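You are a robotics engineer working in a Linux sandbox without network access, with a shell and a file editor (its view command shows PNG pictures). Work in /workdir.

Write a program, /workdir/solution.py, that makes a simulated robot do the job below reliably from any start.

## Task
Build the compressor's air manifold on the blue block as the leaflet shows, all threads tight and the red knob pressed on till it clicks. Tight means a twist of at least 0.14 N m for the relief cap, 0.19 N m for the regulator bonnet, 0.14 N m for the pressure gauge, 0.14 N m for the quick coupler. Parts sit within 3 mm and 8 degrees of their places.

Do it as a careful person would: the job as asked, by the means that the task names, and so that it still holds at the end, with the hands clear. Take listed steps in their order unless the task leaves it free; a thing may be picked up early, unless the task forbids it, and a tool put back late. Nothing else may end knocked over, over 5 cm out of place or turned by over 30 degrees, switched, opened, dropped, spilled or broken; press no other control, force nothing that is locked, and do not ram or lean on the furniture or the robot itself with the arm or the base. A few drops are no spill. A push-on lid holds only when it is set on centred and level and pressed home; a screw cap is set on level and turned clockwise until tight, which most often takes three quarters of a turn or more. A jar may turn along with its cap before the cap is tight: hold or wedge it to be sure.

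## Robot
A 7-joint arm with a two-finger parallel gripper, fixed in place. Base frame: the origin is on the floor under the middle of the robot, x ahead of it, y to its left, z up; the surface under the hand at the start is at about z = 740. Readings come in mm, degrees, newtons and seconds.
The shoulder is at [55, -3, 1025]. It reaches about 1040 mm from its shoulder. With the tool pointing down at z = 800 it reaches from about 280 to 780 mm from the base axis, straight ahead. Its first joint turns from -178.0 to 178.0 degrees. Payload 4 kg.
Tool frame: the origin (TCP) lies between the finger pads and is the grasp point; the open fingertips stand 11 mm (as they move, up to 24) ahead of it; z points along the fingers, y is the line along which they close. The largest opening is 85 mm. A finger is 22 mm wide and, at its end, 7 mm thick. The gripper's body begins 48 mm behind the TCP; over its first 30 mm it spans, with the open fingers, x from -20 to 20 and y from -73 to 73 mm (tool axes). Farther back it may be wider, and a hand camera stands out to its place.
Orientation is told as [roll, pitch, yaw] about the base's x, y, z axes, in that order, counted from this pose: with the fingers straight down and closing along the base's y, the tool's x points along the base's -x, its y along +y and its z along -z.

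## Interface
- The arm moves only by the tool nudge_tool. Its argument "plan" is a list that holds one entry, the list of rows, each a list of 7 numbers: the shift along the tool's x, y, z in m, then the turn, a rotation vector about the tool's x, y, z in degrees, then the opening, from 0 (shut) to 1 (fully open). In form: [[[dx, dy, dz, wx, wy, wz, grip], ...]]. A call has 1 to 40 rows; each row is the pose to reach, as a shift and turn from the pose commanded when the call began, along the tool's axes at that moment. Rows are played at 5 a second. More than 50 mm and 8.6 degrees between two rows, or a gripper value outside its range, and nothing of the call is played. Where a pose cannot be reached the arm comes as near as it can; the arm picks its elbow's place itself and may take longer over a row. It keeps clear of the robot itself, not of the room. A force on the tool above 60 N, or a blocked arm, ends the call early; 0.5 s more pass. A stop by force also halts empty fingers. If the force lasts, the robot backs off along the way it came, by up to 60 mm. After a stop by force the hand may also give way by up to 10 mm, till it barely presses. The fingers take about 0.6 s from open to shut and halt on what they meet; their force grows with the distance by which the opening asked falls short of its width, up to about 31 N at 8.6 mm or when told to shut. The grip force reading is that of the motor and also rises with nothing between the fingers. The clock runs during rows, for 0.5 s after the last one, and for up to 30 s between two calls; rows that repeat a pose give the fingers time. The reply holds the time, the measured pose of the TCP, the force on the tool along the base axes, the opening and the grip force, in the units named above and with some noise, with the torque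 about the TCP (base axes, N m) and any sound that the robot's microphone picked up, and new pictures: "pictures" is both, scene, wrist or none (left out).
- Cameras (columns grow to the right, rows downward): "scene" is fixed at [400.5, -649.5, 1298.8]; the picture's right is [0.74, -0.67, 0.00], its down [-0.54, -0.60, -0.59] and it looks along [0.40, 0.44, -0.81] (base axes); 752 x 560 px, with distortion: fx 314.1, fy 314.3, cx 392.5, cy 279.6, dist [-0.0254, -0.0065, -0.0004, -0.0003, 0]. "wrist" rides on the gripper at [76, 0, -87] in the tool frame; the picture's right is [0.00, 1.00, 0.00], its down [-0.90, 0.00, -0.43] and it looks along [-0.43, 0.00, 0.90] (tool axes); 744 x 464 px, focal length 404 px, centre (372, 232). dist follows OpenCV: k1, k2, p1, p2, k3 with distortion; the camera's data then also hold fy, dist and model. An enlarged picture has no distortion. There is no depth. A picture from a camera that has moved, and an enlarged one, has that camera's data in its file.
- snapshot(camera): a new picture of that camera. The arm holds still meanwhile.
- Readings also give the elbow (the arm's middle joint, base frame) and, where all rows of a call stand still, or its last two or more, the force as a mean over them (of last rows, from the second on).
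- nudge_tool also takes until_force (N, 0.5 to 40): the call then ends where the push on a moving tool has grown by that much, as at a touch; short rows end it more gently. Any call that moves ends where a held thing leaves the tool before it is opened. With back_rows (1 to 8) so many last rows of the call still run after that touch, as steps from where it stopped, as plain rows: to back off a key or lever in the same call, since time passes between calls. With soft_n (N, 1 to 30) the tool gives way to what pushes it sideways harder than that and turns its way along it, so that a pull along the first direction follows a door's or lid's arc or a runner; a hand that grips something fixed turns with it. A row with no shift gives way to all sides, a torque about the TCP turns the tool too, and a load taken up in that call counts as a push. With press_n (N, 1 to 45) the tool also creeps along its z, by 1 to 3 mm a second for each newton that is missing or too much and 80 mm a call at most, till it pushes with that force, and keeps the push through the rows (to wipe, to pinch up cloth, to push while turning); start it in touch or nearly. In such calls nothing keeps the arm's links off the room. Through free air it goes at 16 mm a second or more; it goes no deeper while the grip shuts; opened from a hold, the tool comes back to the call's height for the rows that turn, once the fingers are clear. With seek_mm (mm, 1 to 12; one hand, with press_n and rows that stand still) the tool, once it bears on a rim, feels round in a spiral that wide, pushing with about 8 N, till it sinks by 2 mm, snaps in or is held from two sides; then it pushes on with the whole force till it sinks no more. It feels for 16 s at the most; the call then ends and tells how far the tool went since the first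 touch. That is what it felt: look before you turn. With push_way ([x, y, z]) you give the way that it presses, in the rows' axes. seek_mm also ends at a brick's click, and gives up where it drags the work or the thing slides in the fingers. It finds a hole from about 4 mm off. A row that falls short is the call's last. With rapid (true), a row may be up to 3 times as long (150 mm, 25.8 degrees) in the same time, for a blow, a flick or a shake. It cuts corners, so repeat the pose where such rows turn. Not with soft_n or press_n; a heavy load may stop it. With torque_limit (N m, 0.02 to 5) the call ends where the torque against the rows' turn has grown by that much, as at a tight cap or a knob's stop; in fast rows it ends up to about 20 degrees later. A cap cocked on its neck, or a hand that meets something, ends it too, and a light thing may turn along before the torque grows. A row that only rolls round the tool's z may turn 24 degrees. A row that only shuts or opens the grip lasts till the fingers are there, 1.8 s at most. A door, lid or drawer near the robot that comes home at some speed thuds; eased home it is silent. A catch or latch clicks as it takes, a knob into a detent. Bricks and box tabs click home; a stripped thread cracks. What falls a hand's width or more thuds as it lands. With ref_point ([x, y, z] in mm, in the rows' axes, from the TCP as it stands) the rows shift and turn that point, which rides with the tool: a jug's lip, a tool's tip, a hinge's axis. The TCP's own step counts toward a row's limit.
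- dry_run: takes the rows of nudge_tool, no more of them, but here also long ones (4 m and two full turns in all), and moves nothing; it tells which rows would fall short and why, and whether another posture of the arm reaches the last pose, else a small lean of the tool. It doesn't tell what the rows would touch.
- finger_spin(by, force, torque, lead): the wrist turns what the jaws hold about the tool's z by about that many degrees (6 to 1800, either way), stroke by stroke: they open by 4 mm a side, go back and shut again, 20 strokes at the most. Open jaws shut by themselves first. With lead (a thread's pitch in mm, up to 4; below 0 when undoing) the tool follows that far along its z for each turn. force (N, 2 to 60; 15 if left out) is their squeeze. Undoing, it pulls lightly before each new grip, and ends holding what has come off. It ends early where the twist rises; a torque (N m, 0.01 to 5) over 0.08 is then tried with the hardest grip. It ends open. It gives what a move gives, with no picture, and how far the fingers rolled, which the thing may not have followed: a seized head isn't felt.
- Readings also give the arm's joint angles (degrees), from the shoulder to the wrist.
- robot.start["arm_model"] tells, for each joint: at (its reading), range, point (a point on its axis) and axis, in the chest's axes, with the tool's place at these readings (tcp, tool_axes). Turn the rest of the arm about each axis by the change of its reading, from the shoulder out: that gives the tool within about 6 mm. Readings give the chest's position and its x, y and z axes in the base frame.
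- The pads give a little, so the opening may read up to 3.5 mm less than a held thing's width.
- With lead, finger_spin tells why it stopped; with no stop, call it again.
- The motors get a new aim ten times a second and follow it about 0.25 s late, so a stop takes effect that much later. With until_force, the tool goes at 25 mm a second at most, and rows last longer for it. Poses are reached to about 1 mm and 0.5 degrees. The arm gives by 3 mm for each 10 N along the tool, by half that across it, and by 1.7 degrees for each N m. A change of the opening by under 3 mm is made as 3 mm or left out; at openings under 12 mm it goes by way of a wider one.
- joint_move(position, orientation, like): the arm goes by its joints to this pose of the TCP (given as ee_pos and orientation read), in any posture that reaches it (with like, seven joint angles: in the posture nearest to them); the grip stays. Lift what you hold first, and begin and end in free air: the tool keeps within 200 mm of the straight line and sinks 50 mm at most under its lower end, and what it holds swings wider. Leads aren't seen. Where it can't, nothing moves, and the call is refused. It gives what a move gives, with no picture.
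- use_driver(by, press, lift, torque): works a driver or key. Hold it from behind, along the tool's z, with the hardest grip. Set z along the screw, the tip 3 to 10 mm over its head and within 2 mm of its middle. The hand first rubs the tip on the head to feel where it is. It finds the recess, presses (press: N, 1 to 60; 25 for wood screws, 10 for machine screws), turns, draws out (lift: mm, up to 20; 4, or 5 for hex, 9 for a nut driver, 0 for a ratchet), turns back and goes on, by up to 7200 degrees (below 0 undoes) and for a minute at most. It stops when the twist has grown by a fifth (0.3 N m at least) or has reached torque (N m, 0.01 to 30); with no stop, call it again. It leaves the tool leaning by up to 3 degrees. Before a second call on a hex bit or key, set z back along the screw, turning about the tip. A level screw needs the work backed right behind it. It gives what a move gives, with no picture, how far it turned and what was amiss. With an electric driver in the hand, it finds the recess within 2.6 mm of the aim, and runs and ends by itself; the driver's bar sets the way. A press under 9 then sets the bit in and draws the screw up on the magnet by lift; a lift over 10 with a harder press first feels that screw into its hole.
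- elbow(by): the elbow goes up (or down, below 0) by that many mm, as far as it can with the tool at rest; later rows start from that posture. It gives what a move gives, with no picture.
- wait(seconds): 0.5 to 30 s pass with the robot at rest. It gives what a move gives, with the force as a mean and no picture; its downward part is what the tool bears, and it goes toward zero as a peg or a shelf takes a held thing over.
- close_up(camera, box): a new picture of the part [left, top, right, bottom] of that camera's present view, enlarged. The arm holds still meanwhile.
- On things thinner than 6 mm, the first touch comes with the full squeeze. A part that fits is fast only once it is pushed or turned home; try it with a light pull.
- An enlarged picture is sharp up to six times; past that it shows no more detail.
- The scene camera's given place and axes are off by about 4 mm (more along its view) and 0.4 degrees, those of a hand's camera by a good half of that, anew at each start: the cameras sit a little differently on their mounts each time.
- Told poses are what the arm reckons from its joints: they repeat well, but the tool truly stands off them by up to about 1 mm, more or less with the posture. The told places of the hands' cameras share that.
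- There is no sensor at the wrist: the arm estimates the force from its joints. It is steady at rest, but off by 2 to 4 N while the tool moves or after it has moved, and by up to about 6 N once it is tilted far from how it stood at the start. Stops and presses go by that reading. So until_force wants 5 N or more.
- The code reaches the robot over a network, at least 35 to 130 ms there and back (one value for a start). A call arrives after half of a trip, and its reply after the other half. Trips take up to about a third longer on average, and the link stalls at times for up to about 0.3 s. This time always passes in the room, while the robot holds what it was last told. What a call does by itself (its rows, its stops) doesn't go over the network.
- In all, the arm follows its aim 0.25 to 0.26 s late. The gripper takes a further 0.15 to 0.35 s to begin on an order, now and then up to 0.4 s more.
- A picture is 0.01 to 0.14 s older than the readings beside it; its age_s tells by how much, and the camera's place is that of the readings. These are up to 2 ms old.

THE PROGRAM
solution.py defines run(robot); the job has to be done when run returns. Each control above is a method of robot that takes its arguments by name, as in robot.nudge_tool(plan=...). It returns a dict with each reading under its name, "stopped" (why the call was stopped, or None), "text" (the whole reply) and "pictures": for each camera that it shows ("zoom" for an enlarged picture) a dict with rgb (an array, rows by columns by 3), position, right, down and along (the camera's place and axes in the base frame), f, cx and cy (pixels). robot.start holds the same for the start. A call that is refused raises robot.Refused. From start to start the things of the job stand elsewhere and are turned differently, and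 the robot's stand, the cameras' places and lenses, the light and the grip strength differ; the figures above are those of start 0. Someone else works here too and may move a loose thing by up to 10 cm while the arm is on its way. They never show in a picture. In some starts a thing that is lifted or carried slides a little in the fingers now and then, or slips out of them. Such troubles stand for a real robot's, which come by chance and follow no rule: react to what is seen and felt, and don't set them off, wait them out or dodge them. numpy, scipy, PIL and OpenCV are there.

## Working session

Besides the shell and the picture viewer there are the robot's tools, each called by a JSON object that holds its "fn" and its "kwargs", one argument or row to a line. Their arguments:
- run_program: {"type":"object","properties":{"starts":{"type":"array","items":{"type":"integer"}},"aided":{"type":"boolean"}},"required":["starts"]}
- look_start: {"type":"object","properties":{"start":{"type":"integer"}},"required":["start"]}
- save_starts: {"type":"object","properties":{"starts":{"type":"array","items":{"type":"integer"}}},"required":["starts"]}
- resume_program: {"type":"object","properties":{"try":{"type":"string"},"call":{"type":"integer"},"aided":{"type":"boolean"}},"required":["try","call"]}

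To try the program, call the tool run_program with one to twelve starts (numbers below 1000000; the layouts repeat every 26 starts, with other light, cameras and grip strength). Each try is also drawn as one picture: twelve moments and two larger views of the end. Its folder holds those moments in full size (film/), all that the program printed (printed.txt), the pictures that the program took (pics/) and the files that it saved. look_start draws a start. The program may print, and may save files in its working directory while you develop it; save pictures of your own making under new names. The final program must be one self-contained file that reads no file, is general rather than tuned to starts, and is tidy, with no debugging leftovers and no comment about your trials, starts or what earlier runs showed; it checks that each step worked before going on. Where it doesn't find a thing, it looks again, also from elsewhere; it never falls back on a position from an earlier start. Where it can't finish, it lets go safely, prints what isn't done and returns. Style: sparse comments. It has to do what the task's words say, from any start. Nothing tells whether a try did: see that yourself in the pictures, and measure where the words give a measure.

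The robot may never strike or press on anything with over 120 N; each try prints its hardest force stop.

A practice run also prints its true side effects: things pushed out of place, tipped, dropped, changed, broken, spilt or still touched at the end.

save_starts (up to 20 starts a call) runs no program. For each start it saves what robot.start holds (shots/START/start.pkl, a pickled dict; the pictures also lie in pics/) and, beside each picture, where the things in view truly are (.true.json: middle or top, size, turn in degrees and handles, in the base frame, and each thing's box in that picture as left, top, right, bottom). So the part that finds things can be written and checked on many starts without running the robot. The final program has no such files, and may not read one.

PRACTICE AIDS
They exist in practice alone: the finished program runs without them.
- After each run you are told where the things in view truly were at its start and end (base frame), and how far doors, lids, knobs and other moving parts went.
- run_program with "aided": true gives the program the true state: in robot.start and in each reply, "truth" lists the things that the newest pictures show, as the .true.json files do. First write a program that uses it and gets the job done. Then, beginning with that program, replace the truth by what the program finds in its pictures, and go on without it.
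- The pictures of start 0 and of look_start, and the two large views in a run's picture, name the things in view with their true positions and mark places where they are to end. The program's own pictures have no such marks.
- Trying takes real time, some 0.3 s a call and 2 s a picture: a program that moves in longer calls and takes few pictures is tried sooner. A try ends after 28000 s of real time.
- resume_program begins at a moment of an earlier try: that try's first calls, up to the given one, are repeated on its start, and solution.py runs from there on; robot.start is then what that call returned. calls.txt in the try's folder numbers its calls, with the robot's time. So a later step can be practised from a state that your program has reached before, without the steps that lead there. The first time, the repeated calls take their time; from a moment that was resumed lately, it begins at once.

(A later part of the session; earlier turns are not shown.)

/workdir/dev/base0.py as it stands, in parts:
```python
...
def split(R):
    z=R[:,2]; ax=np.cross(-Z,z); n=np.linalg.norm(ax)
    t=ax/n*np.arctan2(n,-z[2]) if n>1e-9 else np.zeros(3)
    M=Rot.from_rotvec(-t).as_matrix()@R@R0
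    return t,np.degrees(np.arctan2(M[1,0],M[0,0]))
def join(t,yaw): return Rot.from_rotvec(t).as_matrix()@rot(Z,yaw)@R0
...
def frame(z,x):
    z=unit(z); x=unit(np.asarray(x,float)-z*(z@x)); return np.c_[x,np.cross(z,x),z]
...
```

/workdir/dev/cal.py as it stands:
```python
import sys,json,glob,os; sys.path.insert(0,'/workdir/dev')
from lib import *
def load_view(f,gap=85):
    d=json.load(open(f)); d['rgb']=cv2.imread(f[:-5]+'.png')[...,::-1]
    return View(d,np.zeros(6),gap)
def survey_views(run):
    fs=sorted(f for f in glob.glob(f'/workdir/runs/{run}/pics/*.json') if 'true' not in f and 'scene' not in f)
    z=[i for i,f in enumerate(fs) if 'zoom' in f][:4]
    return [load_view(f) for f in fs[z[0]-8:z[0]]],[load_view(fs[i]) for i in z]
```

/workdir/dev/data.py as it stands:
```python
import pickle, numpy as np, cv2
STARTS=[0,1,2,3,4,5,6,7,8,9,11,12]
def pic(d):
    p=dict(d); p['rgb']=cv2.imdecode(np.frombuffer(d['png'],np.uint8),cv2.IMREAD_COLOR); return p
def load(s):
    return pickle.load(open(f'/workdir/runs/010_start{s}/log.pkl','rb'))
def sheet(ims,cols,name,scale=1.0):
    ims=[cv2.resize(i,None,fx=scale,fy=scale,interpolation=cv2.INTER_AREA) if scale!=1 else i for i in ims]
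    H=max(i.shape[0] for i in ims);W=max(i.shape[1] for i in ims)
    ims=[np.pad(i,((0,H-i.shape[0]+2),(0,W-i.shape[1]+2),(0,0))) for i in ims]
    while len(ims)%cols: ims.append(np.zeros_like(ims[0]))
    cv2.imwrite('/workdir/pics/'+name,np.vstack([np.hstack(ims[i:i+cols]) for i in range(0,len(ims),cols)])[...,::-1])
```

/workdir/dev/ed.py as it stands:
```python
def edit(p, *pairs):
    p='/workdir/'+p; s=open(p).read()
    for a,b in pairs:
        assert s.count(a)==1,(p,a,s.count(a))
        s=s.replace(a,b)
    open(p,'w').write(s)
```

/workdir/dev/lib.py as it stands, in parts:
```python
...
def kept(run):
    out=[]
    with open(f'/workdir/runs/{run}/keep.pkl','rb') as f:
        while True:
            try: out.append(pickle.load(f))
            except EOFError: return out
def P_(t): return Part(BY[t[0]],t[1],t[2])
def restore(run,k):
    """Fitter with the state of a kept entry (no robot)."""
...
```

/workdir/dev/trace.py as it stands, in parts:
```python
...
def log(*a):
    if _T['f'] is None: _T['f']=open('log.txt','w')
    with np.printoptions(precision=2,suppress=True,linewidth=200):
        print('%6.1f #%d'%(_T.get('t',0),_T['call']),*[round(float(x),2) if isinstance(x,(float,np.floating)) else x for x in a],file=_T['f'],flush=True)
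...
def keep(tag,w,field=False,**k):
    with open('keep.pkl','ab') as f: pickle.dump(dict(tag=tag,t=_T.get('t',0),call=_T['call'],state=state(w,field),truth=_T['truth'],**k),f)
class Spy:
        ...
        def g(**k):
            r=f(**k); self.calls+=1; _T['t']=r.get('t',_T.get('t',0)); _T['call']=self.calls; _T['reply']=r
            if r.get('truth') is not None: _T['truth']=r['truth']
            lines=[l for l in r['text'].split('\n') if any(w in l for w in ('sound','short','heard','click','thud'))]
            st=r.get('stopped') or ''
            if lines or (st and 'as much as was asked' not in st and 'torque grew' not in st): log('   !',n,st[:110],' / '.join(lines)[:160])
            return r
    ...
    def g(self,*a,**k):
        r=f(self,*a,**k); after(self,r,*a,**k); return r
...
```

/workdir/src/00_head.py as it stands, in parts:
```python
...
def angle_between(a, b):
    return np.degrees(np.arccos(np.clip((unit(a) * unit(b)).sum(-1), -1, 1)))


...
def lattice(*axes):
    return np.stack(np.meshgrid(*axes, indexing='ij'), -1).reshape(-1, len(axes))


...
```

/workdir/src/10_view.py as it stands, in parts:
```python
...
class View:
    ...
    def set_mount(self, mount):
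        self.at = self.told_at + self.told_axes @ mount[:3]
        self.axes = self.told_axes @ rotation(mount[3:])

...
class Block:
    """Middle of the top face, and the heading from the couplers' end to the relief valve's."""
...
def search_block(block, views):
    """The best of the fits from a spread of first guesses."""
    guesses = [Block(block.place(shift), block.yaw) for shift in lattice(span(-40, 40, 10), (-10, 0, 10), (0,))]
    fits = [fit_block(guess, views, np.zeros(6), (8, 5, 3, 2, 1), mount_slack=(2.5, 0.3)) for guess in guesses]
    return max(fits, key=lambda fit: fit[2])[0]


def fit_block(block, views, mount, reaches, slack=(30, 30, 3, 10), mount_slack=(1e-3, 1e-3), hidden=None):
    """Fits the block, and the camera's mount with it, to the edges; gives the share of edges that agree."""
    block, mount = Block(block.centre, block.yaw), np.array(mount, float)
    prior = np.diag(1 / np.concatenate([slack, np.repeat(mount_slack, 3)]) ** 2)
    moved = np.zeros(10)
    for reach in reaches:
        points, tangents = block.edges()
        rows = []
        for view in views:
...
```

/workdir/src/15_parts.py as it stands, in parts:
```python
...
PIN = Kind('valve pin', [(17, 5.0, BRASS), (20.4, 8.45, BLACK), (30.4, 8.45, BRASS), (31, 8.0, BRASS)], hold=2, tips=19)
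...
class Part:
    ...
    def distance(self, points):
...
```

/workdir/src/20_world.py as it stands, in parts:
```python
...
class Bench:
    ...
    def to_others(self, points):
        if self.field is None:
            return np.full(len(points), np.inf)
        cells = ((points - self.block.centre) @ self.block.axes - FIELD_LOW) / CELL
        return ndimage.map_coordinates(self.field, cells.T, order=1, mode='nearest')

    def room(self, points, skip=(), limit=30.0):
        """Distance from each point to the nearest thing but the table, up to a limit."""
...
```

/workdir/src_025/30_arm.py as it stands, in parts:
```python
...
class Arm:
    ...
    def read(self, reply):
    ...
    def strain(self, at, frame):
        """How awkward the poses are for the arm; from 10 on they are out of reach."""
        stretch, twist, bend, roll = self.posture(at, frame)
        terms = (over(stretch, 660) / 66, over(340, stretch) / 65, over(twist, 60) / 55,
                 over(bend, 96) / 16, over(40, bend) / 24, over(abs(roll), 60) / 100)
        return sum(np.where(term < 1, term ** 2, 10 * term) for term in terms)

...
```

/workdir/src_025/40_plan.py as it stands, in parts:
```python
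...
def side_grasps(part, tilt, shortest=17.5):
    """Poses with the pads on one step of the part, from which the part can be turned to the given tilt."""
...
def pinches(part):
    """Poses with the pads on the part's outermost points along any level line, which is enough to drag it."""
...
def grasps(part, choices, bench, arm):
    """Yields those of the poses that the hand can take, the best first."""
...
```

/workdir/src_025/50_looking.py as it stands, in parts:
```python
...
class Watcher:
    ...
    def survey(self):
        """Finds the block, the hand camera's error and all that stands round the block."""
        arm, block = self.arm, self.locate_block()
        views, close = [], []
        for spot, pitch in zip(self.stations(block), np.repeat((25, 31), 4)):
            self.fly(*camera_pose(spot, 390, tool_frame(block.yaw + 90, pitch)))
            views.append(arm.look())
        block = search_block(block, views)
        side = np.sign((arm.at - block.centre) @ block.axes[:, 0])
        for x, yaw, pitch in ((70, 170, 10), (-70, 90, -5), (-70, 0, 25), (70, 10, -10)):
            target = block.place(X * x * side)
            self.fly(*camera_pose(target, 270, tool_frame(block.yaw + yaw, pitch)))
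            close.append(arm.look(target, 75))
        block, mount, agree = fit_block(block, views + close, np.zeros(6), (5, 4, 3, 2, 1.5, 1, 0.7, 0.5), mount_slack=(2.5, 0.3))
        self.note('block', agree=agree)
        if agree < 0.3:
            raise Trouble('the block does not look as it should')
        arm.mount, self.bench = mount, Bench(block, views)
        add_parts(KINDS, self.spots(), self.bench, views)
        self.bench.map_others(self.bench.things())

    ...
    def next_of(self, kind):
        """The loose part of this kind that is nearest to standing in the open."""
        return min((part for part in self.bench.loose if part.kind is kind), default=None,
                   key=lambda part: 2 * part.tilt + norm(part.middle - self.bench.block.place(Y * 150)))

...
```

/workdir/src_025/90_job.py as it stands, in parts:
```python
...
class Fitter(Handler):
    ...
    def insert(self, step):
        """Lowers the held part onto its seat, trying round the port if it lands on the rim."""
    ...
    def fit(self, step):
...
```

View /workdir/pics/a.png

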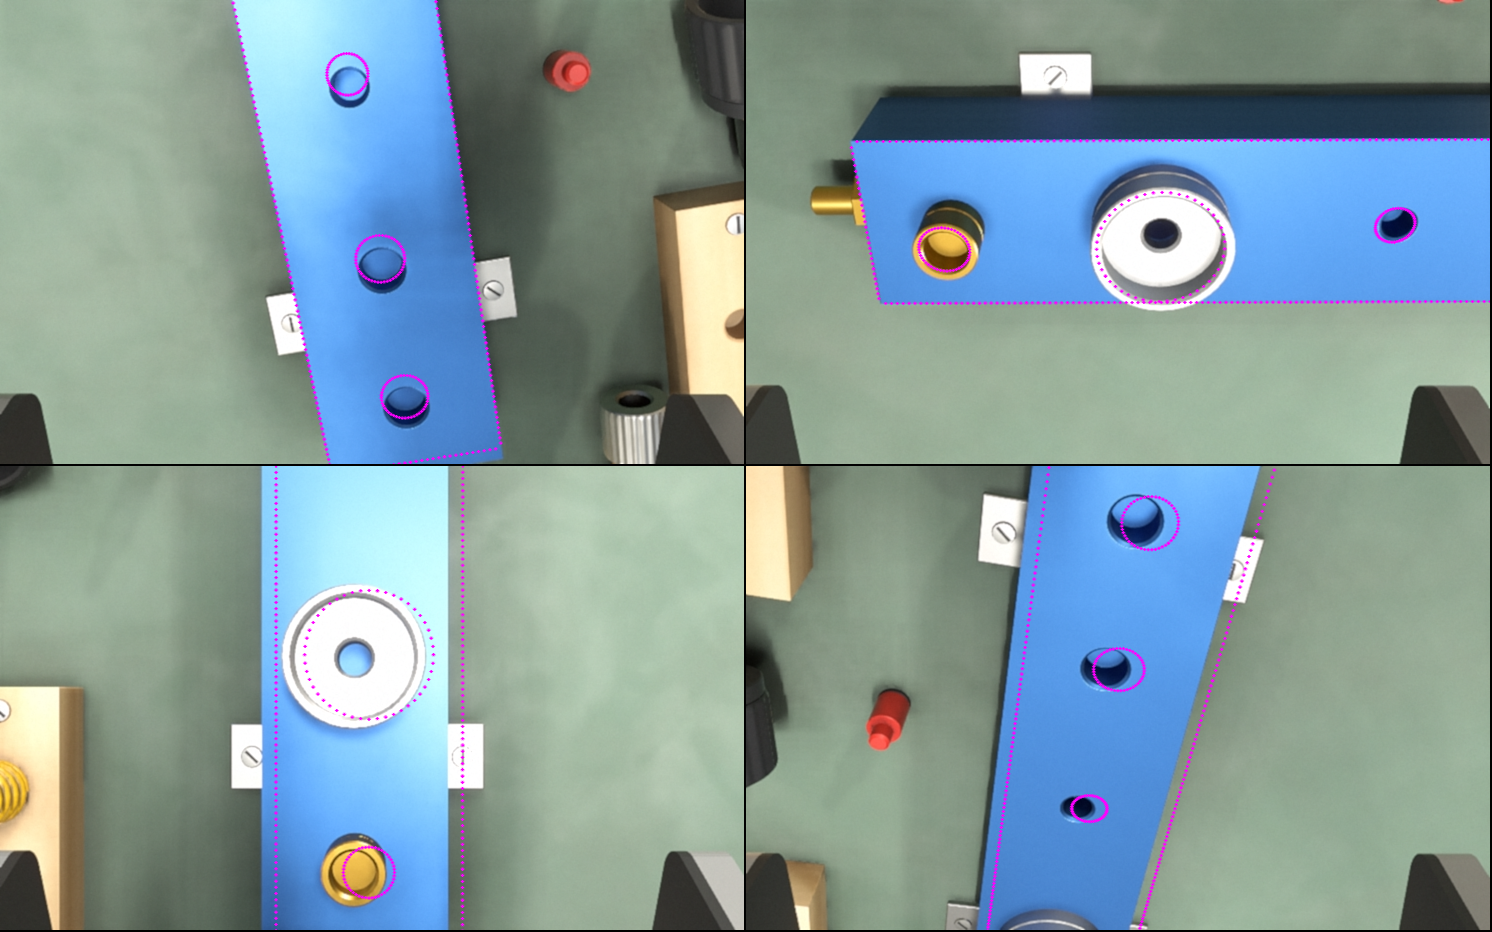

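```bash
cd /workdir && python3 - <<'EOF'
import sys; sys.path.insert(0,'dev')
from ed import edit
edit('src/10_view.py',('''def fit_block(block, views, mount,''','''def calibrate(block, views, close):
    """The block and the camera's mount that agree best with the close views, which are taken from all sides."""
    fits = []
    for shift in lattice((0, -4, 4), (0, -4, 4), (0,)):
        guess = Block(block.centre + views[0].told_axes @ shift * [1, 1, 0], block.yaw)
        found, mount, _ = fit_block(guess, close, np.append(shift, np.zeros(3)), (6, 5, 4, 3, 2), (30, 30, 1, 1), (2.5, 0.01))
        found, mount, _ = fit_block(found, views + close, mount, (3, 3, 2, 2, 1.5, 1, 0.7, 0.5), mount_slack=(2.5, 0.3))
        fits.append((found, mount, np.mean([fit_block(found, [view], mount, (1,), (1e-3,) * 4)[2] for view in close])))
    block, mount, agree = max(fits, key=lambda fit: fit[2])
    for view in views:
        view.set_mount(mount)
    return block, mount, agree


def fit_block(block, views, mount,'''))
edit('src/50_looking.py',("fit_block(block, views + close, np.zeros(6), (5, 4, 3, 2, 1.5, 1, 0.7, 0.5), mount_slack=(2.5, 0.3))","calibrate(block, views, close)"))
EOF
cat > dev/t_cal2.py <<'EOF'
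import sys,time; sys.path.insert(0,'/workdir/dev')
from cal import *
import lib
for run in sys.argv[1:]:
    V,C=survey_views(run); S=pickle.load(open(f'/workdir/runs/{run}/keep.pkl','rb'))['state']
    b=Block(*S['block']); m=S['mount']
    ag=lambda b,m:' '.join('%.2f'%fit_block(b,[v],m,(1,),(1e-3,)*4)[2] for v in C)
    old=ag(b,m); b0=search_block(b,V); t=time.time()
    allf=[]; f0=lib.fit_block
    b1,m1,a=calibrate(b0,V,C)
    print(run,'old',old,'new',ag(b1,m1),'d',(b1.centre-b.centre).round(1),b1.centre.round(1),m1.round(1),'%.0fs'%(time.time()-t),flush=True)
EOF
time dev/par.sh dev/t_cal2.py $(ls runs | grep -E "^02[356]")
```

```text
023_start13 old 0.94 0.97 1.00 0.81 new 0.94 0.97 1.00 0.81 d [-0. -0. -0.] [ 606.2 -131.8  777.6] [-1.3 -0.8  1.3 -0.3  0.2  0.1] 4s
023_start14 old 1.00 0.97 1.00 0.75 new 0.99 0.97 1.00 0.73 d [0.  0.  0.1] [606.2  67.4 777.7] [-0.3  0.8 -0.7 -0.2  0.2  0. ] 4s
023_start15 old 1.00 0.82 0.99 0.90 new 1.00 0.82 0.99 0.93 d [0.  0.  0.2] [605.6 -31.5 777.9] [-0.9  0.9 -6.9  0.   0.1  0.2] 3s
023_start16 old 1.00 0.79 0.98 0.99 new 1.00 0.79 0.92 0.99 d [-0.  -0.   0.3] [ 604.4 -183.2  778. ] [ 0.7  2.4 -4.2 -0.2  0.1 -0.4] 3s
023_start17 old 1.00 0.79 0.98 0.94 new 1.00 0.80 0.98 0.96 d [-0. -0. -0.] [606.2 -83.7 777.5] [ 0.2  0.6  1.7 -0.2  0.1  0. ] 3s
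023_start18 old 1.00 0.73 0.99 0.94 new 1.00 0.74 0.99 0.93 d [-0.   0.  -0.2] [ 604.8 -131.5  777.1] [ 0.3 -0.8 -1.6  0.1  0.2  0. ] 3s
023_start39 old 0.97 0.95 1.00 0.82 new 0.98 0.95 1.00 0.82 d [-0. -0. -0.] [ 605.8 -132.5  776.8] [ 0.7 -0.5  1.4 -0.1 -0.   0.1] 3s
023_start40 old 0.90 0.98 1.00 0.80 new 0.90 0.98 1.00 0.80 d [ 0. -0. -0.] [606.3  66.6 777.2] [-1.5  0.3 -0.2  0.  -0.  -0. ] 3s
023_start41 old 1.00 0.81 0.99 0.97 new 1.00 0.81 0.99 0.97 d [ 0.  -0.   0.1] [604.8 -33.  776.7] [ 0.8  0.4 -0.9 -0.2 -0.1  0.1] 4s
023_start42 old 0.76 0.94 0.98 0.76 new 0.84 0.94 0.99 0.82 d [ 0.  -0.1 -0.7] [ 604.6 -184.7  777.1] [ 0.6 -5.2  3.8 -0.2 -0.3  0.2] 3s
023_start43 old 1.00 0.79 1.00 0.99 new 1.00 0.79 1.00 0.99 d [ 0.  0. -0.] [604.2 -82.6 777.1] [ 1.1  0.7 -3.6 -0.  -0.1  0.2] 3s
023_start44 old 1.00 0.78 1.00 0.97 new 1.00 0.79 1.00 0.98 d [0.  0.  0.2] [ 602.9 -132.9  777.2] [ 0.7  1.  -3.4  0.3 -0.2 -0. ] 3s
025_start19 old 1.00 0.80 1.00 0.98 new 1.00 0.80 1.00 0.98 d [ 0. -0.  0.] [605.4  66.5 777.3] [-1.2  0.4  0.4 -0.1 -0.1 -0.1] 3s
025_start20 old 0.98 0.74 0.97 0.97 new 0.98 0.74 0.97 0.97 d [-0.   0.  -0.1] [605.5  68.5 776.8] [ 0.7  1.6  3.7 -0.2  0.   0.1] 3s
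025_start21 old 1.00 0.86 1.00 0.98 new 1.00 0.86 1.00 0.97 d [ 0.   0.  -0.1] [ 603.9 -181.6  777. ] [-1.5 -2.6  0.5 -0.1  0.2 -0.2] 3s
025_start22 old 0.97 0.97 1.00 0.82 new 0.97 0.97 1.00 0.82 d [-0.  -0.  -0.1] [ 604.8 -182.5  777.1] [-0.3 -0.6  1.3 -0.2  0.1  0. ] 3s
025_start45 old 1.00 0.81 0.99 0.92 new 1.00 0.81 0.99 0.94 d [ 0.  0. -0.] [605.9  66.5 777.3] [-0.  -2.3 -0.7  0.2  0.1 -0.4] 3s
025_start46 old 0.98 0.96 1.00 0.56 new 0.98 0.96 1.00 0.61 d [-0.  -0.  -0.1] [605.6  68.8 777.4] [ 0.1 -0.7  1.3 -0.2  0.1  0.2] 4s
025_start47 old 1.00 0.97 1.00 0.81 new 1.00 0.97 1.00 0.82 d [-0.  -0.1 -0.3] [ 605.4 -183.3  776. ] [ 0.6 -2.2  3.  -0.1 -0.  -0.2] 4s
025_start48 old 0.97 0.94 0.97 0.81 new 0.96 0.94 0.97 0.81 d [0. 0. 0.] [ 604.4 -183.   776.7] [ 2.4 -3.  -4.  -0.3  0.1  0.2] 4s
025_start54 old 1.00 0.82 0.99 0.89 new 1.00 0.82 0.99 0.90 d [-0.  -0.  -0.2] [605.4 -34.4 776.8] [-1.8 -2.4  2.1 -0.2  0.  -0. ] 3s
025_start65 old 1.00 0.82 0.98 0.97 new 1.00 0.82 0.98 0.97 d [ 0. -0.  0.] [ 604.1 -131.6  777.7] [-0.9  2.   0.7 -0.  -0.3  0.1] 4s
025_start70 old 0.82 0.97 0.98 0.82 new 0.82 0.97 0.98 0.83 d [-0.  -0.  -0.1] [ 604.7 -132.   776.8] [-1.4  1.8  3.2  0.1  0.2 -0.3] 3s
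025_start96 old 1.00 0.81 0.97 0.97 new 1.00 0.82 0.97 0.97 d [-0.   0.  -0.2] [ 605.1 -131.4  776.9] [-0.3 -1.9 -1.3 -0.1  0.1 -0.1] 3s
026_start0 old 1.00 0.82 1.00 0.99 new 1.00 0.82 1.00 0.99 d [0.  0.  0.1] [ 603.9 -131.7  777. ] [ 2.4  1.1  1.8 -0.2 -0.   0.1] 3s
026_start1 old 1.00 0.78 0.68 0.99 new 1.00 0.77 0.84 0.98 d [ 0.   0.  -0.3] [ 335.1 -521.4  776.8] [ 0.2 -0.9  0.5 -0.1 -0.1 -0.1] 3s
026_start2 old 0.79 0.98 1.00 0.82 new 0.80 0.98 1.00 0.82 d [-0.  -0.  -0.1] [605.  -32.9 777. ] [-0.1 -1.3 -0.5 -0.   0.   0.1] 4s
026_start3 old 0.67 0.76 0.41 0.32 new 1.00 0.72 0.98 0.99 d [ 2.5 -2.  -1.1] [ 605.1 -231.8  776.9] [ 2.8 -1.8  4.5  0.3 -0.   0. ] 3s
026_start4 old 1.00 0.82 0.99 0.99 new 1.00 0.82 0.99 0.98 d [-0.  -0.   0.3] [ 605.6 -132.7  777.4] [-2.2 -1.2 -4.5 -0.1 -0.1 -0.2] 3s
026_start45 old 1.00 0.81 0.99 0.97 new 1.00 0.82 0.99 0.96 d [-0.   0.  -0.2] [605.8  66.6 777.1] [ 0.7 -2.6 -0.8  0.1 -0.1 -0.4] 3s
026_start5 old 0.74 0.92 0.99 0.51 new 0.76 0.93 0.99 0.49 d [0.  0.  0.1] [604.   67.9 778.2] [ 0.1  1.7 -4.2  0.2 -0.   0. ] 3s
026_start6 old 1.00 0.75 0.98 0.96 new 1.00 0.75 0.98 0.96 d [ 0. -0. -0.] [603.6 -82.1 777. ] [ 0.1 -0.3  3.3  0.4 -0.1  0. ] 3s
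026_start7 old 1.00 0.84 1.00 0.97 new 1.00 0.82 0.99 0.98 d [-0.  -0.  -0.2] [ 604.2 -182.8  776. ] [-0.  -1.1  0.   0.1 -0.2  0.1] 3s
026_start8 old 1.00 0.80 0.81 0.99 new 1.00 0.82 0.82 0.96 d [-0.  -0.2  0.5] [ 605.  -133.9  779. ] [-1.3  2.9 -0.7 -0.   0.1 -0.1] 3s
026_start9 old 1.00 0.78 1.00 1.00 new 1.00 0.78 1.00 1.00 d [ 0. -0. -0.] [603.8 -32.4 777.9] [ 1.2 -1.  -1.1  0.2 -0.  -0.3] 3s
026_start96 old 1.00 0.82 0.98 0.99 new 1.00 0.82 0.98 0.98 d [-0.   0.  -0.1] [ 605.1 -131.4  777.3] [-0.2 -1.6 -1.7 -0.1  0.1 -0.1] 3s
real	1m59.610s
user	3m56.249s
sys	0m0.422s
```

```bash
cd /workdir && for d in runs/026_start* runs/025_start*; do python3 - $d <<'EOF'
import sys,re,numpy as np
L=open(sys.argv[1]+'/log.txt').read().split('\n')
s=[l for l in L if ' survey ' in l][0]; n=[float(x) for x in re.findall(r'-?\d+\.\d*',s.split('survey')[1])]
tb=np.array([[float(x) for x in re.findall(r'-?\d+\.\d*',l.split('tb [')[1].split(']')[0])] for l in L if 'hover' in l and 'tb [' in l] or [[0,0,0]])
ft=[(l.split()[4][:4],float(l.split('foot ')[1].split()[0])) for l in L if ' insert ' in l]
print(sys.argv[1][5:],'z %.1f'%n[2],'tb',np.median(tb,0).round(1),' '.join('%s %.1f'%f for f in ft))
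EOF
done
```

```text
026_start0 z 776.9 tb [ 1.1 -0.2 -1.2] popp -0.6 spri -0.1 cap -0.2
026_start1 z 777.1 tb [-0.9  0.1 -1.1] popp 0.1 spri -0.1 cap 0.1 pin -0.6 pist 0.1 spri 0.2 bonn 0.2 knob -1.8 gaug 0.1 coup 2.7 coup -0.4 coup -0.8
026_start2 z 777.1 tb [-0.1  0.5 -1.2] popp 6.7 popp -0.6 spri -0.5 cap -0.0 pin 0.0 pist -0.1 spri 0.1 bonn 0.0 knob -1.3 gaug -0.5 coup 0.1 coup 0.5
026_start3 z 778.0 tb [ 0.8 -3.9 -2. ] popp 9.3 popp 9.4 popp -0.4
026_start4 z 777.1 tb [-0.9  0.2 -1.4] popp -0.2 spri 0.2 cap 0.2 pin -1.4 pist -0.1 spri 0.2 bonn -0.3 knob -1.4 gaug -0.1 coup -0.2 coup -0.1
026_start45 z 777.3 tb [-0.9  0.8 -1.3] popp 8.4 popp 9.6 popp -0.4 spri -0.2 cap -0.8 pin 0.4 pist 0.2 spri -0.0 bonn -0.2 knob -1.2 gaug -0.3 coup -0.1 coup -0.9
026_start5 z 778.1 tb [ 0.9 -0.1 -2.1] popp -0.1 spri -0.1 cap -0.1 pin -0.1 pist -0.0 spri 0.1 bonn -0.2 knob -1.3 gaug 0.0 coup -0.1 coup -0.1
026_start6 z 777.0 tb [ 1.3 -0.4 -1. ] popp -0.3 spri -0.4 cap -0.6 pin -0.4 pist -0.0 spri 0.5 bonn -0.2 knob -1.2 gaug -0.2 coup 0.3 coup 0.0
026_start7 z 776.2 tb [ 0.6  0.2 -0.6] popp 0.0 spri -0.3 cap -0.3 pin -0.2 pist -0.1 spri 0.2 bonn 1.1 knob -1.2 gaug -0.4 coup 2.2 coup 0.1
026_start8 z 778.5 tb [-0.1  1.  -2.7] popp 0.0 spri -0.4 cap -0.0 pin -1.5 pist -0.3 spri 1.6 bonn -0.5 knob -1.6 gaug -0.2 coup 0.2 coup 0.5
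026_start9 z 777.9 tb [ 0.7  0.2 -1.9] popp -0.2 spri -0.2 cap -0.2 pin -0.2 pist -0.1 spri 0.1 bonn -0.3 knob -1.2 gaug 0.4 coup -0.1 coup 0.3
026_start96 z 777.4 tb [-0.  -1.1 -1.6] popp -0.3 spri -0.2 cap -0.2 pin -0.0 pist 0.2 spri 0.1 bonn 1.9 knob -1.2 gaug -0.0 coup -0.1 coup -0.1
025_start19 z 777.2 tb [0. 0. 0.] popp -0.1 spri -0.1 cap 0.3 pin -0.6 pist -0.1 spri 0.2 bonn 0.0 knob -1.3 gaug -0.0 coup 1.1 coup 0.1
025_start20 z 776.9 tb [0. 0. 0.] popp -0.3 spri -0.6 cap -0.8 pin -5.2 pist -0.1 spri 8.3 spri 0.2 bonn -0.2 knob -1.4 gaug 1.9 coup -0.0 coup -0.1
025_start21 z 777.1 tb [0. 0. 0.] popp -0.5 spri 0.0 cap 0.0 pin -1.9 pist -0.0 spri 0.1 bonn -0.4 knob -1.6 gaug 2.1 coup 0.1 coup 0.4
025_start22 z 777.1 tb [0. 0. 0.] popp -0.1 spri -0.2 cap 0.3 pin 0.0 pist 0.6 spri -1.2 bonn -1.0 knob -1.1 gaug -0.2 coup 0.1 coup -0.1
025_start45 z 777.3 tb [0. 0. 0.] popp 0.0 spri -0.6 cap 4.7 cap 6.5 cap 2.7 cap 2.3 pin -0.4 pist 0.1 spri -0.4 bonn -0.1 knob -1.3 gaug -0.2 coup 6.7 coup 7.0 coup 2.5 coup 4.6 coup 6.7 coup 2.5
025_start46 z 777.5 tb [0. 0. 0.] popp -0.1
025_start47 z 776.3 tb [0. 0. 0.] popp -0.2 spri -0.0 cap -0.2 pin -0.4 pist -0.1 spri 9.5 spri 9.2 spri 0.2 bonn 0.1 knob -1.1 gaug -0.3 coup -0.5 coup -0.2
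025_start48 z 776.7 tb [0. 0. 0.] popp -0.1 spri -0.1 cap -0.4 pin 0.5 pist -0.2 spri 0.2 bonn -0.4 knob -1.3 gaug 1.8 coup -0.2 coup 0.2
025_start54 z 777.0 tb [0. 0. 0.] popp -0.3 spri -0.5 cap -0.0 pin -1.1 pist 0.4 spri -0.1 bonn -0.1 knob -1.1 gaug -0.2 coup 0.1 coup 0.5
025_start65 z 777.6 tb [0. 0. 0.] popp -0.4 spri -0.2 cap -1.8 pin 0.3 pist 0.1 spri -0.2 bonn -0.7 knob -1.1 gaug -0.3 coup -0.8 coup -0.4
025_start70 z 776.9 tb [0. 0. 0.] popp 0.1 spri -0.4 cap -0.5 pin -1.0 pist -0.2 spri -0.1 bonn -0.6 knob -1.3 gaug -0.7 coup -0.6 coup 0.1
025_start96 z 777.0 tb [0. 0. 0.] popp -0.7 spri -0.1 cap -0.1 pin -1.2 pist -0.0 spri -1.1 bonn -0.1 knob -1.5 gaug -0.0 coup -0.7 coup 1.7
```

```bash
cd /workdir && cat > dev/t_pin.py <<'EOF'
import sys; sys.path.insert(0,'/workdir/dev')
from lib import *
run='026_start0'
for call in (368,417):
    k=[x for x in kept(run) if x['tag']=='recognise' and x['call']==call][0]
    w=restore(run,k); b,arm=w.bench,w.arm
    old=w.next_of(PIN); part=P_(k['found']); b.loose=[p for p in b.loose if p is not old]+[part]
    print(call,part.middle,part.axis,(part.middle-b.block.centre)@b.block.axes,'room',b.room(part.core,[part],100).min(),'others',b.to_others(part.core).min(),'leaflet',b.leaflet.distance(part.core).min())
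    for name,ch in (('side90',side_grasps(part,90)),('short',side_grasps(part,90,7)),('side180',side_grasps(part,180)),('pinch',pinches(part))):
        G=list(islice(grasps(part,ch,b,arm),40)); n=sum(len(c[0]) for c in ch)
        print(' ',name,n,'cost<10',sum(((c[3]+np.maximum(arm.strain(c[0],c[1]),arm.strain(c[0]+Z*55,c[1])))<10).sum() for c in ch),len(G),[(round(g.cost,1),round(angle_between(g.frame[:,2],-Z))) for g in G[:4]])
EOF
python3 dev/t_pin.py; cat dev/t_sim.py
```

```text
368 [851.06218699 201.64021477 756.4109487 ] [ 5.86826547e-06  2.46105813e-05 -1.00000000e+00] [ 333.03964372 -247.58589249  -20.49687117] room 61.67225655001258 others 104.41402789960364 leaflet 98.89457875990276
  side90 5760 cost<10 1360 40 [(np.float64(6.5), 30), (np.float64(6.6), 30), (np.float64(6.6), 30), (np.float64(6.6), 30)]
  short 14400 cost<10 3420 19 [(np.float64(4.3), 45), (np.float64(4.3), 45), (np.float64(4.3), 45), (np.float64(4.4), 45)]
  side180 8640 cost<10 1360 40 [(np.float64(5.4), 30), (np.float64(5.5), 30), (np.float64(5.5), 30), (np.float64(5.5), 30)]
  pinch 6240 cost<10 608 40 [(np.float64(3.0), 30), (np.float64(3.0), 30), (np.float64(3.0), 30), (np.float64(3.3), 30)]
417 [879.32680822 231.56163693 756.41017969] [ 3.67779969e-05  9.01024854e-05 -9.99999995e-01] [ 362.92779616 -275.88569216  -20.49764018] room 76.11380990837448 others 76.11380990837448 leaflet 129.0864531391718
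  side90 5760 cost<10 820 40 [(np.float64(6.6), 45), (np.float64(6.7), 30), (np.float64(6.8), 45), (np.float64(6.8), 30)]
  short 14400 cost<10 2158 22 [(np.float64(4.3), 45), (np.float64(4.4), 45), (np.float64(4.6), 45), (np.float64(4.6), 45)]
  side180 8640 cost<10 820 40 [(np.float64(5.7), 30), (np.float64(5.7), 30), (np.float64(5.9), 30), (np.float64(6.0), 30)]
  pinch 6240 cost<10 406 40 [(np.float64(3.2), 30), (np.float64(3.3), 30), (np.float64(3.5), 30), (np.float64(3.6), 30)]
"""Planner-level run of the whole job on made-up layouts (no pictures, no physics)."""
from lib import *
import lib,time,os,traceback
RUNS=[os.path.basename(d) for pat in ('019','023') for d in sorted(glob.glob(f'/workdir/runs/{pat}_start*'))]
if not os.path.exists('simbase.pkl'):
    pickle.dump([(r,[k for k in kept(r) if k['tag']=='survey'][0]['state']) for r in RUNS],open('simbase.pkl','wb'))
BASE=pickle.load(open('simbase.pkl','rb'))
EMP={}
for r,S in BASE:
    B=Block(*S['block'])
    for n,m,a in S['loose']: EMP.setdefault(n,[]).append(((m-B.centre)@B.axes,a))
class FakeArm(Arm):
    def __init__(s,S):
        for n in ('at','frame','aim','aim_frame','gap','opening','mount','joints','shoulder','lens'): setattr(s,n,S[n])
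        s.failed=[]; s.clicked=True; s.twist=0; s.block_at=0; s.worst=0
    def play(s,poses,openings=None,**k):
        s.at,s.frame=poses[-1][0].copy(),poses[-1][1]; s.sync()
        if openings: s.opening=openings[-1]
        s.gap=max(s.opening,s.block_at)
        st,tw,bend,roll=s.posture(s.at,s.frame); s.joints=np.array([0,0,0,90,0,bend,roll])
        if st>736 or bend>121: s.worst+=1
    def look(s,*a): return None
class Sim(Fitter):
    def __init__(s,S,rng):
        s.arm=FakeArm(S); b=s.bench=Bench.__new__(Bench); b.set_block(Block(*S['block'])); b.fitted=[]; b.loose=[]
        b.leaflet=None if S['leaflet'] is None else Solid(S['leaflet']); b.field=None if S['field'] is None else S['field'].astype(float)
        s.held=None; s.mistakes=[]; s.last_seen={}; s.steps=leaflet_steps(); s.events=[]; s.rng=rng
        s.robot=type('R',(),dict(Refused=type('Refused',(Exception,),{})))
        for kind in KINDS:
            for _ in range(300):
                m,a=EMP[kind.name][rng.integers(len(EMP[kind.name]))]
                tilt=angle_between(a,Z); racked=kind in (SMALL_SPRING,LARGE_SPRING)
                spot=b.block.place(m*[1,1,0]+rng.normal(0,1,3)*([10,2,0] if racked else [35,35,0]))*[1,1,0]
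                tilt=0 if tilt<10 else min(kind.tilts,key=lambda t:abs(t-tilt))
                p=Part.resting(kind,spot+Z*(b.table+24*racked),lying_axis(tilt,rng.uniform(0,360)))
                if racked: ok=all(o.distance(np.vstack(p.clouds())).min()>0.5 for o in b.loose)
                else:
                    room=b.room(s.dense(p)).min(); ok=room>0.3 and (room<12 or rng.random()<TIGHT) and norm(p.middle[:2])<900
                if ok: break
            b.loose.append(p)
    def dense(s,p):
        return np.vstack([c[:16]*k+c[16:]*(1-k) for c in p.clouds() for k in (0,.25,.5,.75,1)])
    def note(s,tag,**k):
        if tag=='trouble': s.events.append('T:'+str(k['trouble']))
        if tag=='drag': s.events.append('drag '+s.dragged)
    def lift_elbow(s,*a): pass
    def unwind(s,at): pass
    def inspect(s,part):
        s.look_from(s.viewpoint(part)); return part
    def grip(s,part,grasp):
        s.go(grasp.at+Z*grasp.hover,grasp.frame); s.arm.block_at=grasp.width-.5; s.arm.play([(grasp.at,grasp.frame)],[0]); s.dragged=part.kind.name
        s.events.append('grip'); s.costs.append((round(grasp.cost,1),part.kind.name)); return part
    def look_at_held(s): pass
    def release(s,*a): s.arm.block_at=0; Fitter.release(s,*a)
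    def sight_block(s,step): step.block=s.bench.block
    def lower(s,at): s.arm.move(at)
    def screw(s,step): s.window(step)
    def press(s,step): pass
    def seen_on_port(s,step): return step.standing(step.block,step.home)
TIGHT=float(os.environ.get('TIGHT',0.3))
if __name__=='__main__':
  for seed in map(int,sys.argv[1:]):
    rng=np.random.default_rng(seed); r,S=BASE[rng.integers(len(BASE))]
    w=Sim(S,rng); w.costs=[]; t0=time.time(); res='ok'
    try: w.build(); w.withdraw()
    except Trouble as t: res='FAIL '+str(t)
    except Exception: res='CRASH '+traceback.format_exc()[-600:]
    ev=[e for e in w.events if e!='grip']
    print(seed,r,res,'grips',w.events.count('grip'),'maxcost',max(w.costs,default=0),'reach',w.arm.worst,{e:ev.count(e) for e in ev},'%.0fs'%(time.time()-t0),flush=True)
```

View /workdir/runs/026_start0/film.png

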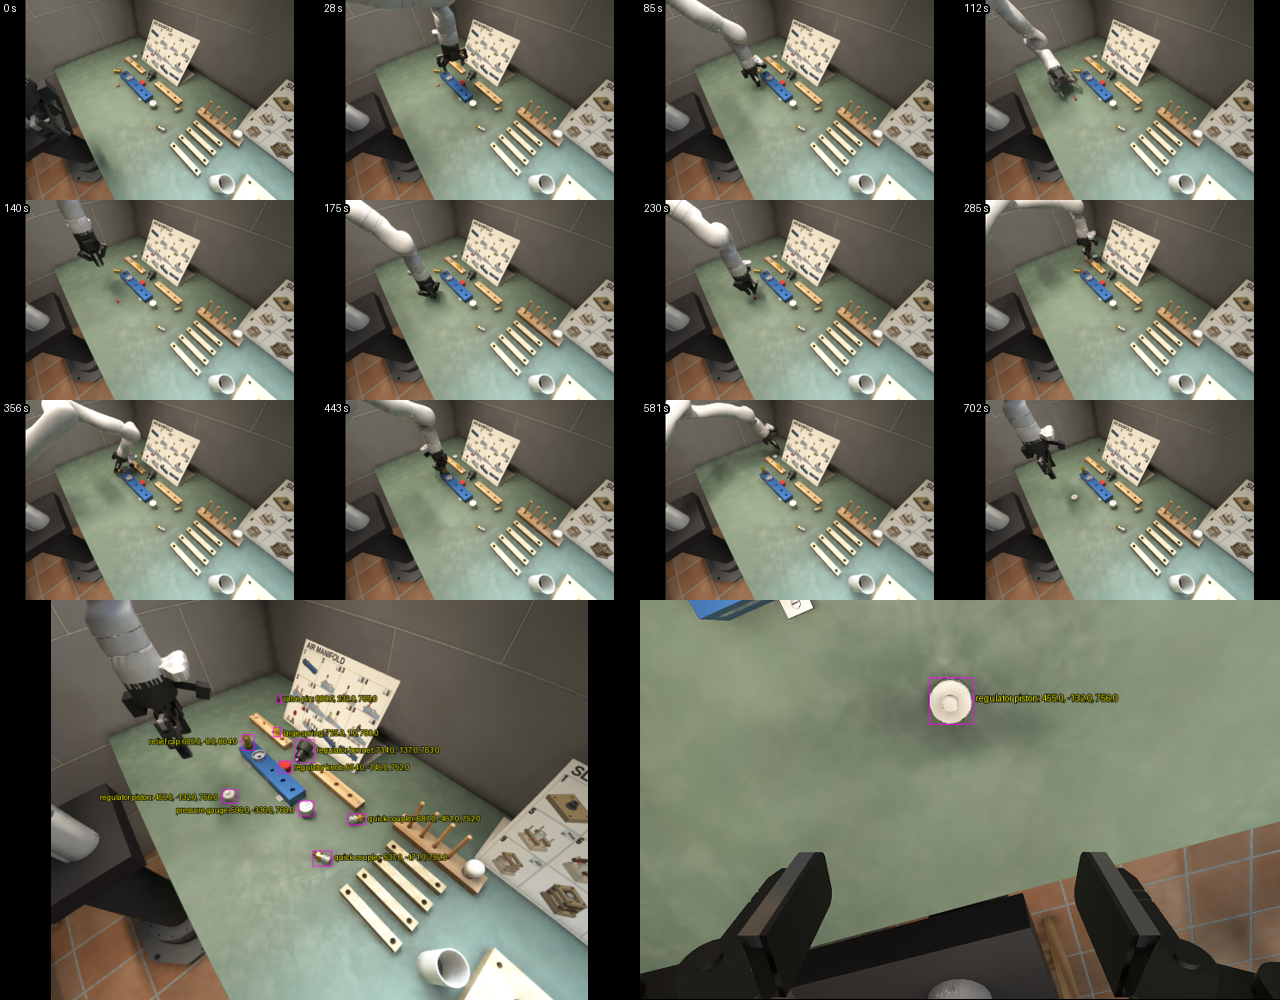

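```bash
cd /workdir && grep -n -A75 "===== pressure gauge" runs/026_start7/log.txt | head -100 | cut -c1-200; grep -n -B3 -A25 "no room" runs/026_start7/log.txt | cut -c1-200
```

```text
230:1210.1 #773 ===== pressure gauge
231-1214.2 #776   recognise pressure gauge 1.82 0.87
232-1214.2 #777 inspect pressure gauge tb [ 0.6  0.  -0.2] tilt 0/0 moved [-0.6  0.3  0. ]
233-1221.0 #782   hover share 0.67 agree 0.78 [-0.1  -0.33  0.  ] tb [ 0.7  0.3 -0.2] tilt 0/0
234-1232.2 #790 pick pressure gauge cost 1.61 lean 0 slant 0 w 41.8 gap 41.9 grip 41.1 J [-9. 62.  9. 50. -8. 69. 87.]
235-1237.3 #793 DROP pressure gauge [ 37. -98.  70.] gap 0.0
236-1237.3 #793 TROUBLE the arm was stopped on its way
237:1240.3 #795 ===== pressure gauge
238-1249.8 #800   STOCK gone [] new [('pressure gauge', 'tb [ 0.9  0.  -0.2] tilt 0/0')] missing []
239-1249.8 #800 SEARCH pressure gauge []
240-1252.6 #802   recognise pressure gauge 1.76 0.82
241-1252.6 #803 inspect pressure gauge tb [ 1.1  0.2 -0.2] tilt 0/0 moved [-0.2 -0.2 -0. ]
242-1258.4 #807   hover share 0.68 agree 0.84 [-0.15 -0.23  0.  ] tb [ 1.2  0.4 -0.2] tilt 0/0
243-1269.2 #815 pick pressure gauge cost 1.49 lean 0 slant 0 w 41.8 gap 41.6 grip 42.5 J [-9. 61. 10. 52. -9. 68. 67.]
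244-1273.1 #816    ! nudge_tool stopped in row 15: the held thing left the tool; the commanded pose is now the measured one 
245-1273.1 #816 TROUBLE the arm was stopped on its way
246:1276.1 #818 ===== pressure gauge
247-1286.2 #825   STOCK gone [] new [('pressure gauge', 'tb [ 3.1  2.6 -7.2] tilt 35/0')] missing []
248-1286.2 #825 SEARCH pressure gauge []
249-1292.7 #828   recognise pressure gauge 1.17 0.4
250-1296.9 #831   recognise pressure gauge 1.12 0.3
251-1296.9 #832   STOCK gone [] new [] missing ['pressure gauge']
252-1296.9 #832 inspect pressure gauge LOST
253-1304.5 #836   STOCK gone [] new [] missing ['pressure gauge']
254-1331.3 #853   STOCK gone [] new [('pressure gauge', 'tb [-45.4 430.1  28.8] tilt 35/0')] missing []
255-1331.3 #853 SEARCH pressure gauge []
256-1346.0 #857   recognise pressure gauge 0.15 0.17
257-1346.0 #858   STOCK gone [] new [] missing ['pressure gauge']
258-1346.0 #858 inspect pressure gauge LOST
259-1356.1 #864   STOCK gone [] new [('pressure gauge', 'tb [ 14.8 430.2  28.8] tilt 35/0')] missing []
260-1356.1 #864 SEARCH pressure gauge []
261-1364.6 #867   recognise pressure gauge 0.08 0.09
262-1364.6 #868   STOCK gone [] new [('pressure gauge', 'tb [ 61.1 428.   27.9] tilt 35/90')] missing []
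263-1364.6 #868 inspect pressure gauge LOST
264-1364.6 #868 TROUBLE the pressure gauge is nowhere to be seen
265:1368.0 #870 ===== pressure gauge
266-1374.1 #873   recognise pressure gauge 0.18 0.4
267-1374.1 #874   STOCK gone [] new [('pressure gauge', 'tb [ 78.4 430.7  27.9] tilt 35/90')] missing []
268-1374.1 #874 inspect pressure gauge LOST
269-1376.9 #877   recognise pressure gauge 0.35 0.19
270-1376.9 #878   STOCK gone [] new [] missing ['pressure gauge']
271-1376.9 #878 inspect pressure gauge LOST
272-1383.7 #882   STOCK gone [] new [('pressure gauge', 'tb [ 69.6 430.3  31.6] tilt 35/48')] missing []
273-1383.7 #882 SEARCH pressure gauge []
274-1393.5 #885   recognise pressure gauge 0.13 0.2
275-1393.5 #886   STOCK gone [] new [] missing ['pressure gauge']
276-1393.5 #886 inspect pressure gauge LOST
277-1403.2 #891   STOCK gone [] new [] missing ['pressure gauge']
278-1433.1 #910   STOCK gone [] new [('pressure gauge', 'tb [-36.7 434.   28.8] tilt 35/0')] missing []
279-1433.1 #910 SEARCH pressure gauge []
280-1445.3 #913   recognise pressure gauge 0.12 0.13
281-1445.3 #914   STOCK gone [] new [] missing ['pressure gauge']
282-1445.3 #914 inspect pressure gauge LOST
283-1445.3 #914 TROUBLE the pressure gauge is nowhere to be seen
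284:1448.3 #916 ===== pressure gauge
285-1458.8 #921   STOCK gone [] new [('pressure gauge', 'tb [ 26.  432.3  27.9] tilt 35/90')] missing []
286-1458.8 #921 SEARCH pressure gauge []
287-1468.2 #925   recognise pressure gauge 0.22 0.49
288-1468.2 #926   STOCK gone [] new [] missing ['pressure gauge']
289-1468.2 #926 inspect pressure gauge LOST
290-1476.4 #931   STOCK gone [] new [] missing ['pressure gauge']
291-1503.2 #949   STOCK gone [] new [] missing ['pressure gauge']
292-1503.2 #949 SEARCH pressure gauge ['pressure gauge']
293-1516.7 #954   STOCK gone [] new [] missing ['pressure gauge']
294-1544.4 #972   STOCK gone [] new [('pressure gauge', 'tb [ 0.6  0.2 -4.4] tilt 35/48')] missing []
295-1544.4 #972 SEARCH pressure gauge []
296-1550.4 #974   recognise pressure gauge 1.24 0.47
297-1555.6 #977   recognise pressure gauge 1.28 0.55
298-1555.6 #978 inspect pressure gauge tb [-1.5 -0.5 -4.4] tilt 35/48 moved [ 2.1  0.7 -0. ]
299-1563.3 #983   hover share 0.78 agree 0.47 [ 0.26 -0.06 -0.  ] tb [-1.8 -0.4 -4.4] tilt 35/48
300-1574.3 #991 pick pressure gauge cost 2.27 lean 11 slant 38 w 41.8 gap 41.6 grip 40.7 J [-19.  43.  10.  86. -21.  46.  56.]
301-1577.5 #993   held SLID [-0.01  0.01  0.56] tip 11.24 [0.45 0.86] tb [-4.5  0.7 -1.4] tilt 13/0 gap 41.6
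302-1591.5 #1003   recognise pressure gauge 1.65 0.85
303-1591.5 #1004 inspect pressure gauge tb [ 1.   0.1 -0.2] tilt 0/0 moved [-5.2 -0.1 -0. ]
304-1597.1 #1009   hover share 0.65 agree 0.74 [ 0.54 -0.13 -0.  ] tb [ 0.4  0.3 -0.2] tilt 0/0
305-1607.7 #1017 pick pressure gauge cost 1.51 lean 0 slant 0 w 41.8 gap 41.9 grip 41.5 J [-10.  37.  22. 108. -21.  39.  25.]
306-1613.5 #1022   sight [-0.    0.19  0.  ] 0.96
307-1613.5 #1023   held  [-0.02  0.56 -1.08] tip 2.85 [1.56 1.54] tb [ 0.2 -0.2  0.2] tilt 1/0 gap 41.9
308-1624.2 #1030 insert pressure gauge shift [0. 0.] off [ 0.27  0.23 -0.41] foot -0.41 [-1.4  0.8  5. ]
309-1627.1 #1031   stroke 120 [ 0.9 -0.2  2. ] 0.06 
310-1635.5 #1034   stroke 240 [1.13 0.73 1.79] 0.01 
311-1643.5 #1037   stroke 360 [1.53 0.63 1.73] -0.04 
312-1651.7 #1040   stroke 480 [1.03 0.53 2.06] -0.12 
313-1659.7 #1043   stroke 600 [0.93 0.33 2.19] 0.07 
314-1668.0 #1046   stroke 720 [1.43 0.63 1.63] 0.02 
315-1676.2 #1049   stroke 840 [1.13 0.43 1.76] 0.06 
316-1685.3 #1052   stroke 960 [1.33 0.63 1.59] 0.08 
317-1694.5 #1055   stroke 1080 [0.93 0.33 1.83] -0.03 
318-1702.7 #1058   stroke 1200 [1.33 0.33 1.86] -0.13 
319-1711.0 #1061   stroke 1320 [1.03 0.43 1.89] -0.06 
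320-1719.4 #1064   stroke 1440 [1.23 0.63 1.73] 0.17 
321-1726.2 #1067   stroke 1443 [0. 0. 0.] -0.14 STOP
322-1732.1 #1070   stroke 1457 [0. 0. 0.] -0.24 STOP
323-1737.0 #1073   twist 0.3
324-1738.0 #1074   twist 0.27
325-1738.9 #1075   twist 0.28
326-1739.9 #1076   twist 0.46
327-1740.9 #1077   twist 0.26
328-1741.9 #1078   twist 0.53
329-1744.8 #1080 ===== quick coupler
351-1866.7 #1165 inspect quick coupler tb [ 0.2  0.4 -0.2] tilt 0/0 moved [-0.4  0.7  0. ]
352-1873.7 #1170   hover share 0.23 agree 0.9 [-0.08 -0.02  0.  ] tb [ 0.3  0.4 -0.2] tilt 0/0
353-1884.5 #1178 pick quick coupler cost 1.53 lean 0 slant 0 w 25.3 gap 24.8 grip 41.7 J [-16.  34.   8. 110.  -8.  37.  80.]
354:1884.5 #1178 TROUBLE there is no room to fit the quick coupler
355-1887.2 #1181   held  [ 0.25 -0.42  0.01] tip 0.07 [1. 1.] tb [ 0.7  0.1 -0.8] tilt 1/0 gap 24.8
356-1897.0 #1188 ===== quick coupler
357-1897.0 #1188 hemmed {'name': 'quick coupler'}
358-1905.2 #1191   recognise quick coupler 1.26 0.81
359-1908.2 #1193   recognise quick coupler 1.53 0.75
360-1908.2 #1194 inspect quick coupler tb [ 0.7  0.4 -0.8] tilt 88/90 moved [ 0.5  0.  -0. ]
361-1918.8 #1200   hover share 0.41 agree 0.83 [ 0.24  0.18 -0.  ] tb [ 0.4  0.2 -0.8] tilt 88/90
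362-1929.3 #1208 pick quick coupler cost 5.98 lean 30 slant 60 w 25.3 gap 24.8 grip 41.8 J [-30.  63.  25.  53. -46.  88. -46.]
363-1935.7 #1211   held  [ 0.57 -0.29  2.05] tip 0.45 [1.28 1.32] tb [ 0.3  1.1 -1.1] tilt 2/0 gap 24.8
364-1950.8 #1221   recognise quick coupler 1.22 0.84
365-1953.7 #1223   recognise quick coupler 1.17 0.76
366-1953.7 #1224 inspect quick coupler tb [ 0.4  0.6 -0.2] tilt 0/0 moved [ 0.4 -1.6  0. ]
367-1959.9 #1229   hover share 0.27 agree 0.87 [0.24 0.22 0.  ] tb [ 0.1  0.4 -0.2] tilt 0/0
368-1970.6 #1237 pick quick coupler cost 1.46 lean 0 slant 0 w 25.3 gap 24.1 grip 42.3 J [-16.  34.   8. 110.  -6.  37.  67.]
369-1976.2 #1242   sight [-0.03  0.06  0.  ] 0.98
370-1976.2 #1243   held  [ 1.2  -0.36  1.  ] tip 0.36 [0.99 0.9 ] tb [-0.4 -0.  -2.1] tilt 0/0 gap 24.1
371-1986.0 #1250 insert quick coupler shift [0. 0.] off [0.55 0.37 2.22] foot 2.22 [2.8 2.4 2.6]
372-1992.2 #1251   stroke 240 [0.6 1.5 1.3] -0.14 
373-2003.9 #1254   stroke 480 [2.47 1.56 0.98] 0.03 
374-2017.7 #1257   stroke 720 [1.67 0.96 1.05] -0.04 
375-2030.6 #1260   stroke 960 [1.97 1.06 1.02] -0.1 
376-2042.4 #1263   stroke 1200 [1.57 1.06 0.58] 0.02 
377-2054.6 #1266   stroke 1440 [1.77 0.96 1.05] 0.04 
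378-2063.0 #1269   stroke 1443 [0. 0. 0.] -0.3 STOP
379-2068.1 #1272   stroke 1461 [0. 0. 0.] -0.26 STOP
```

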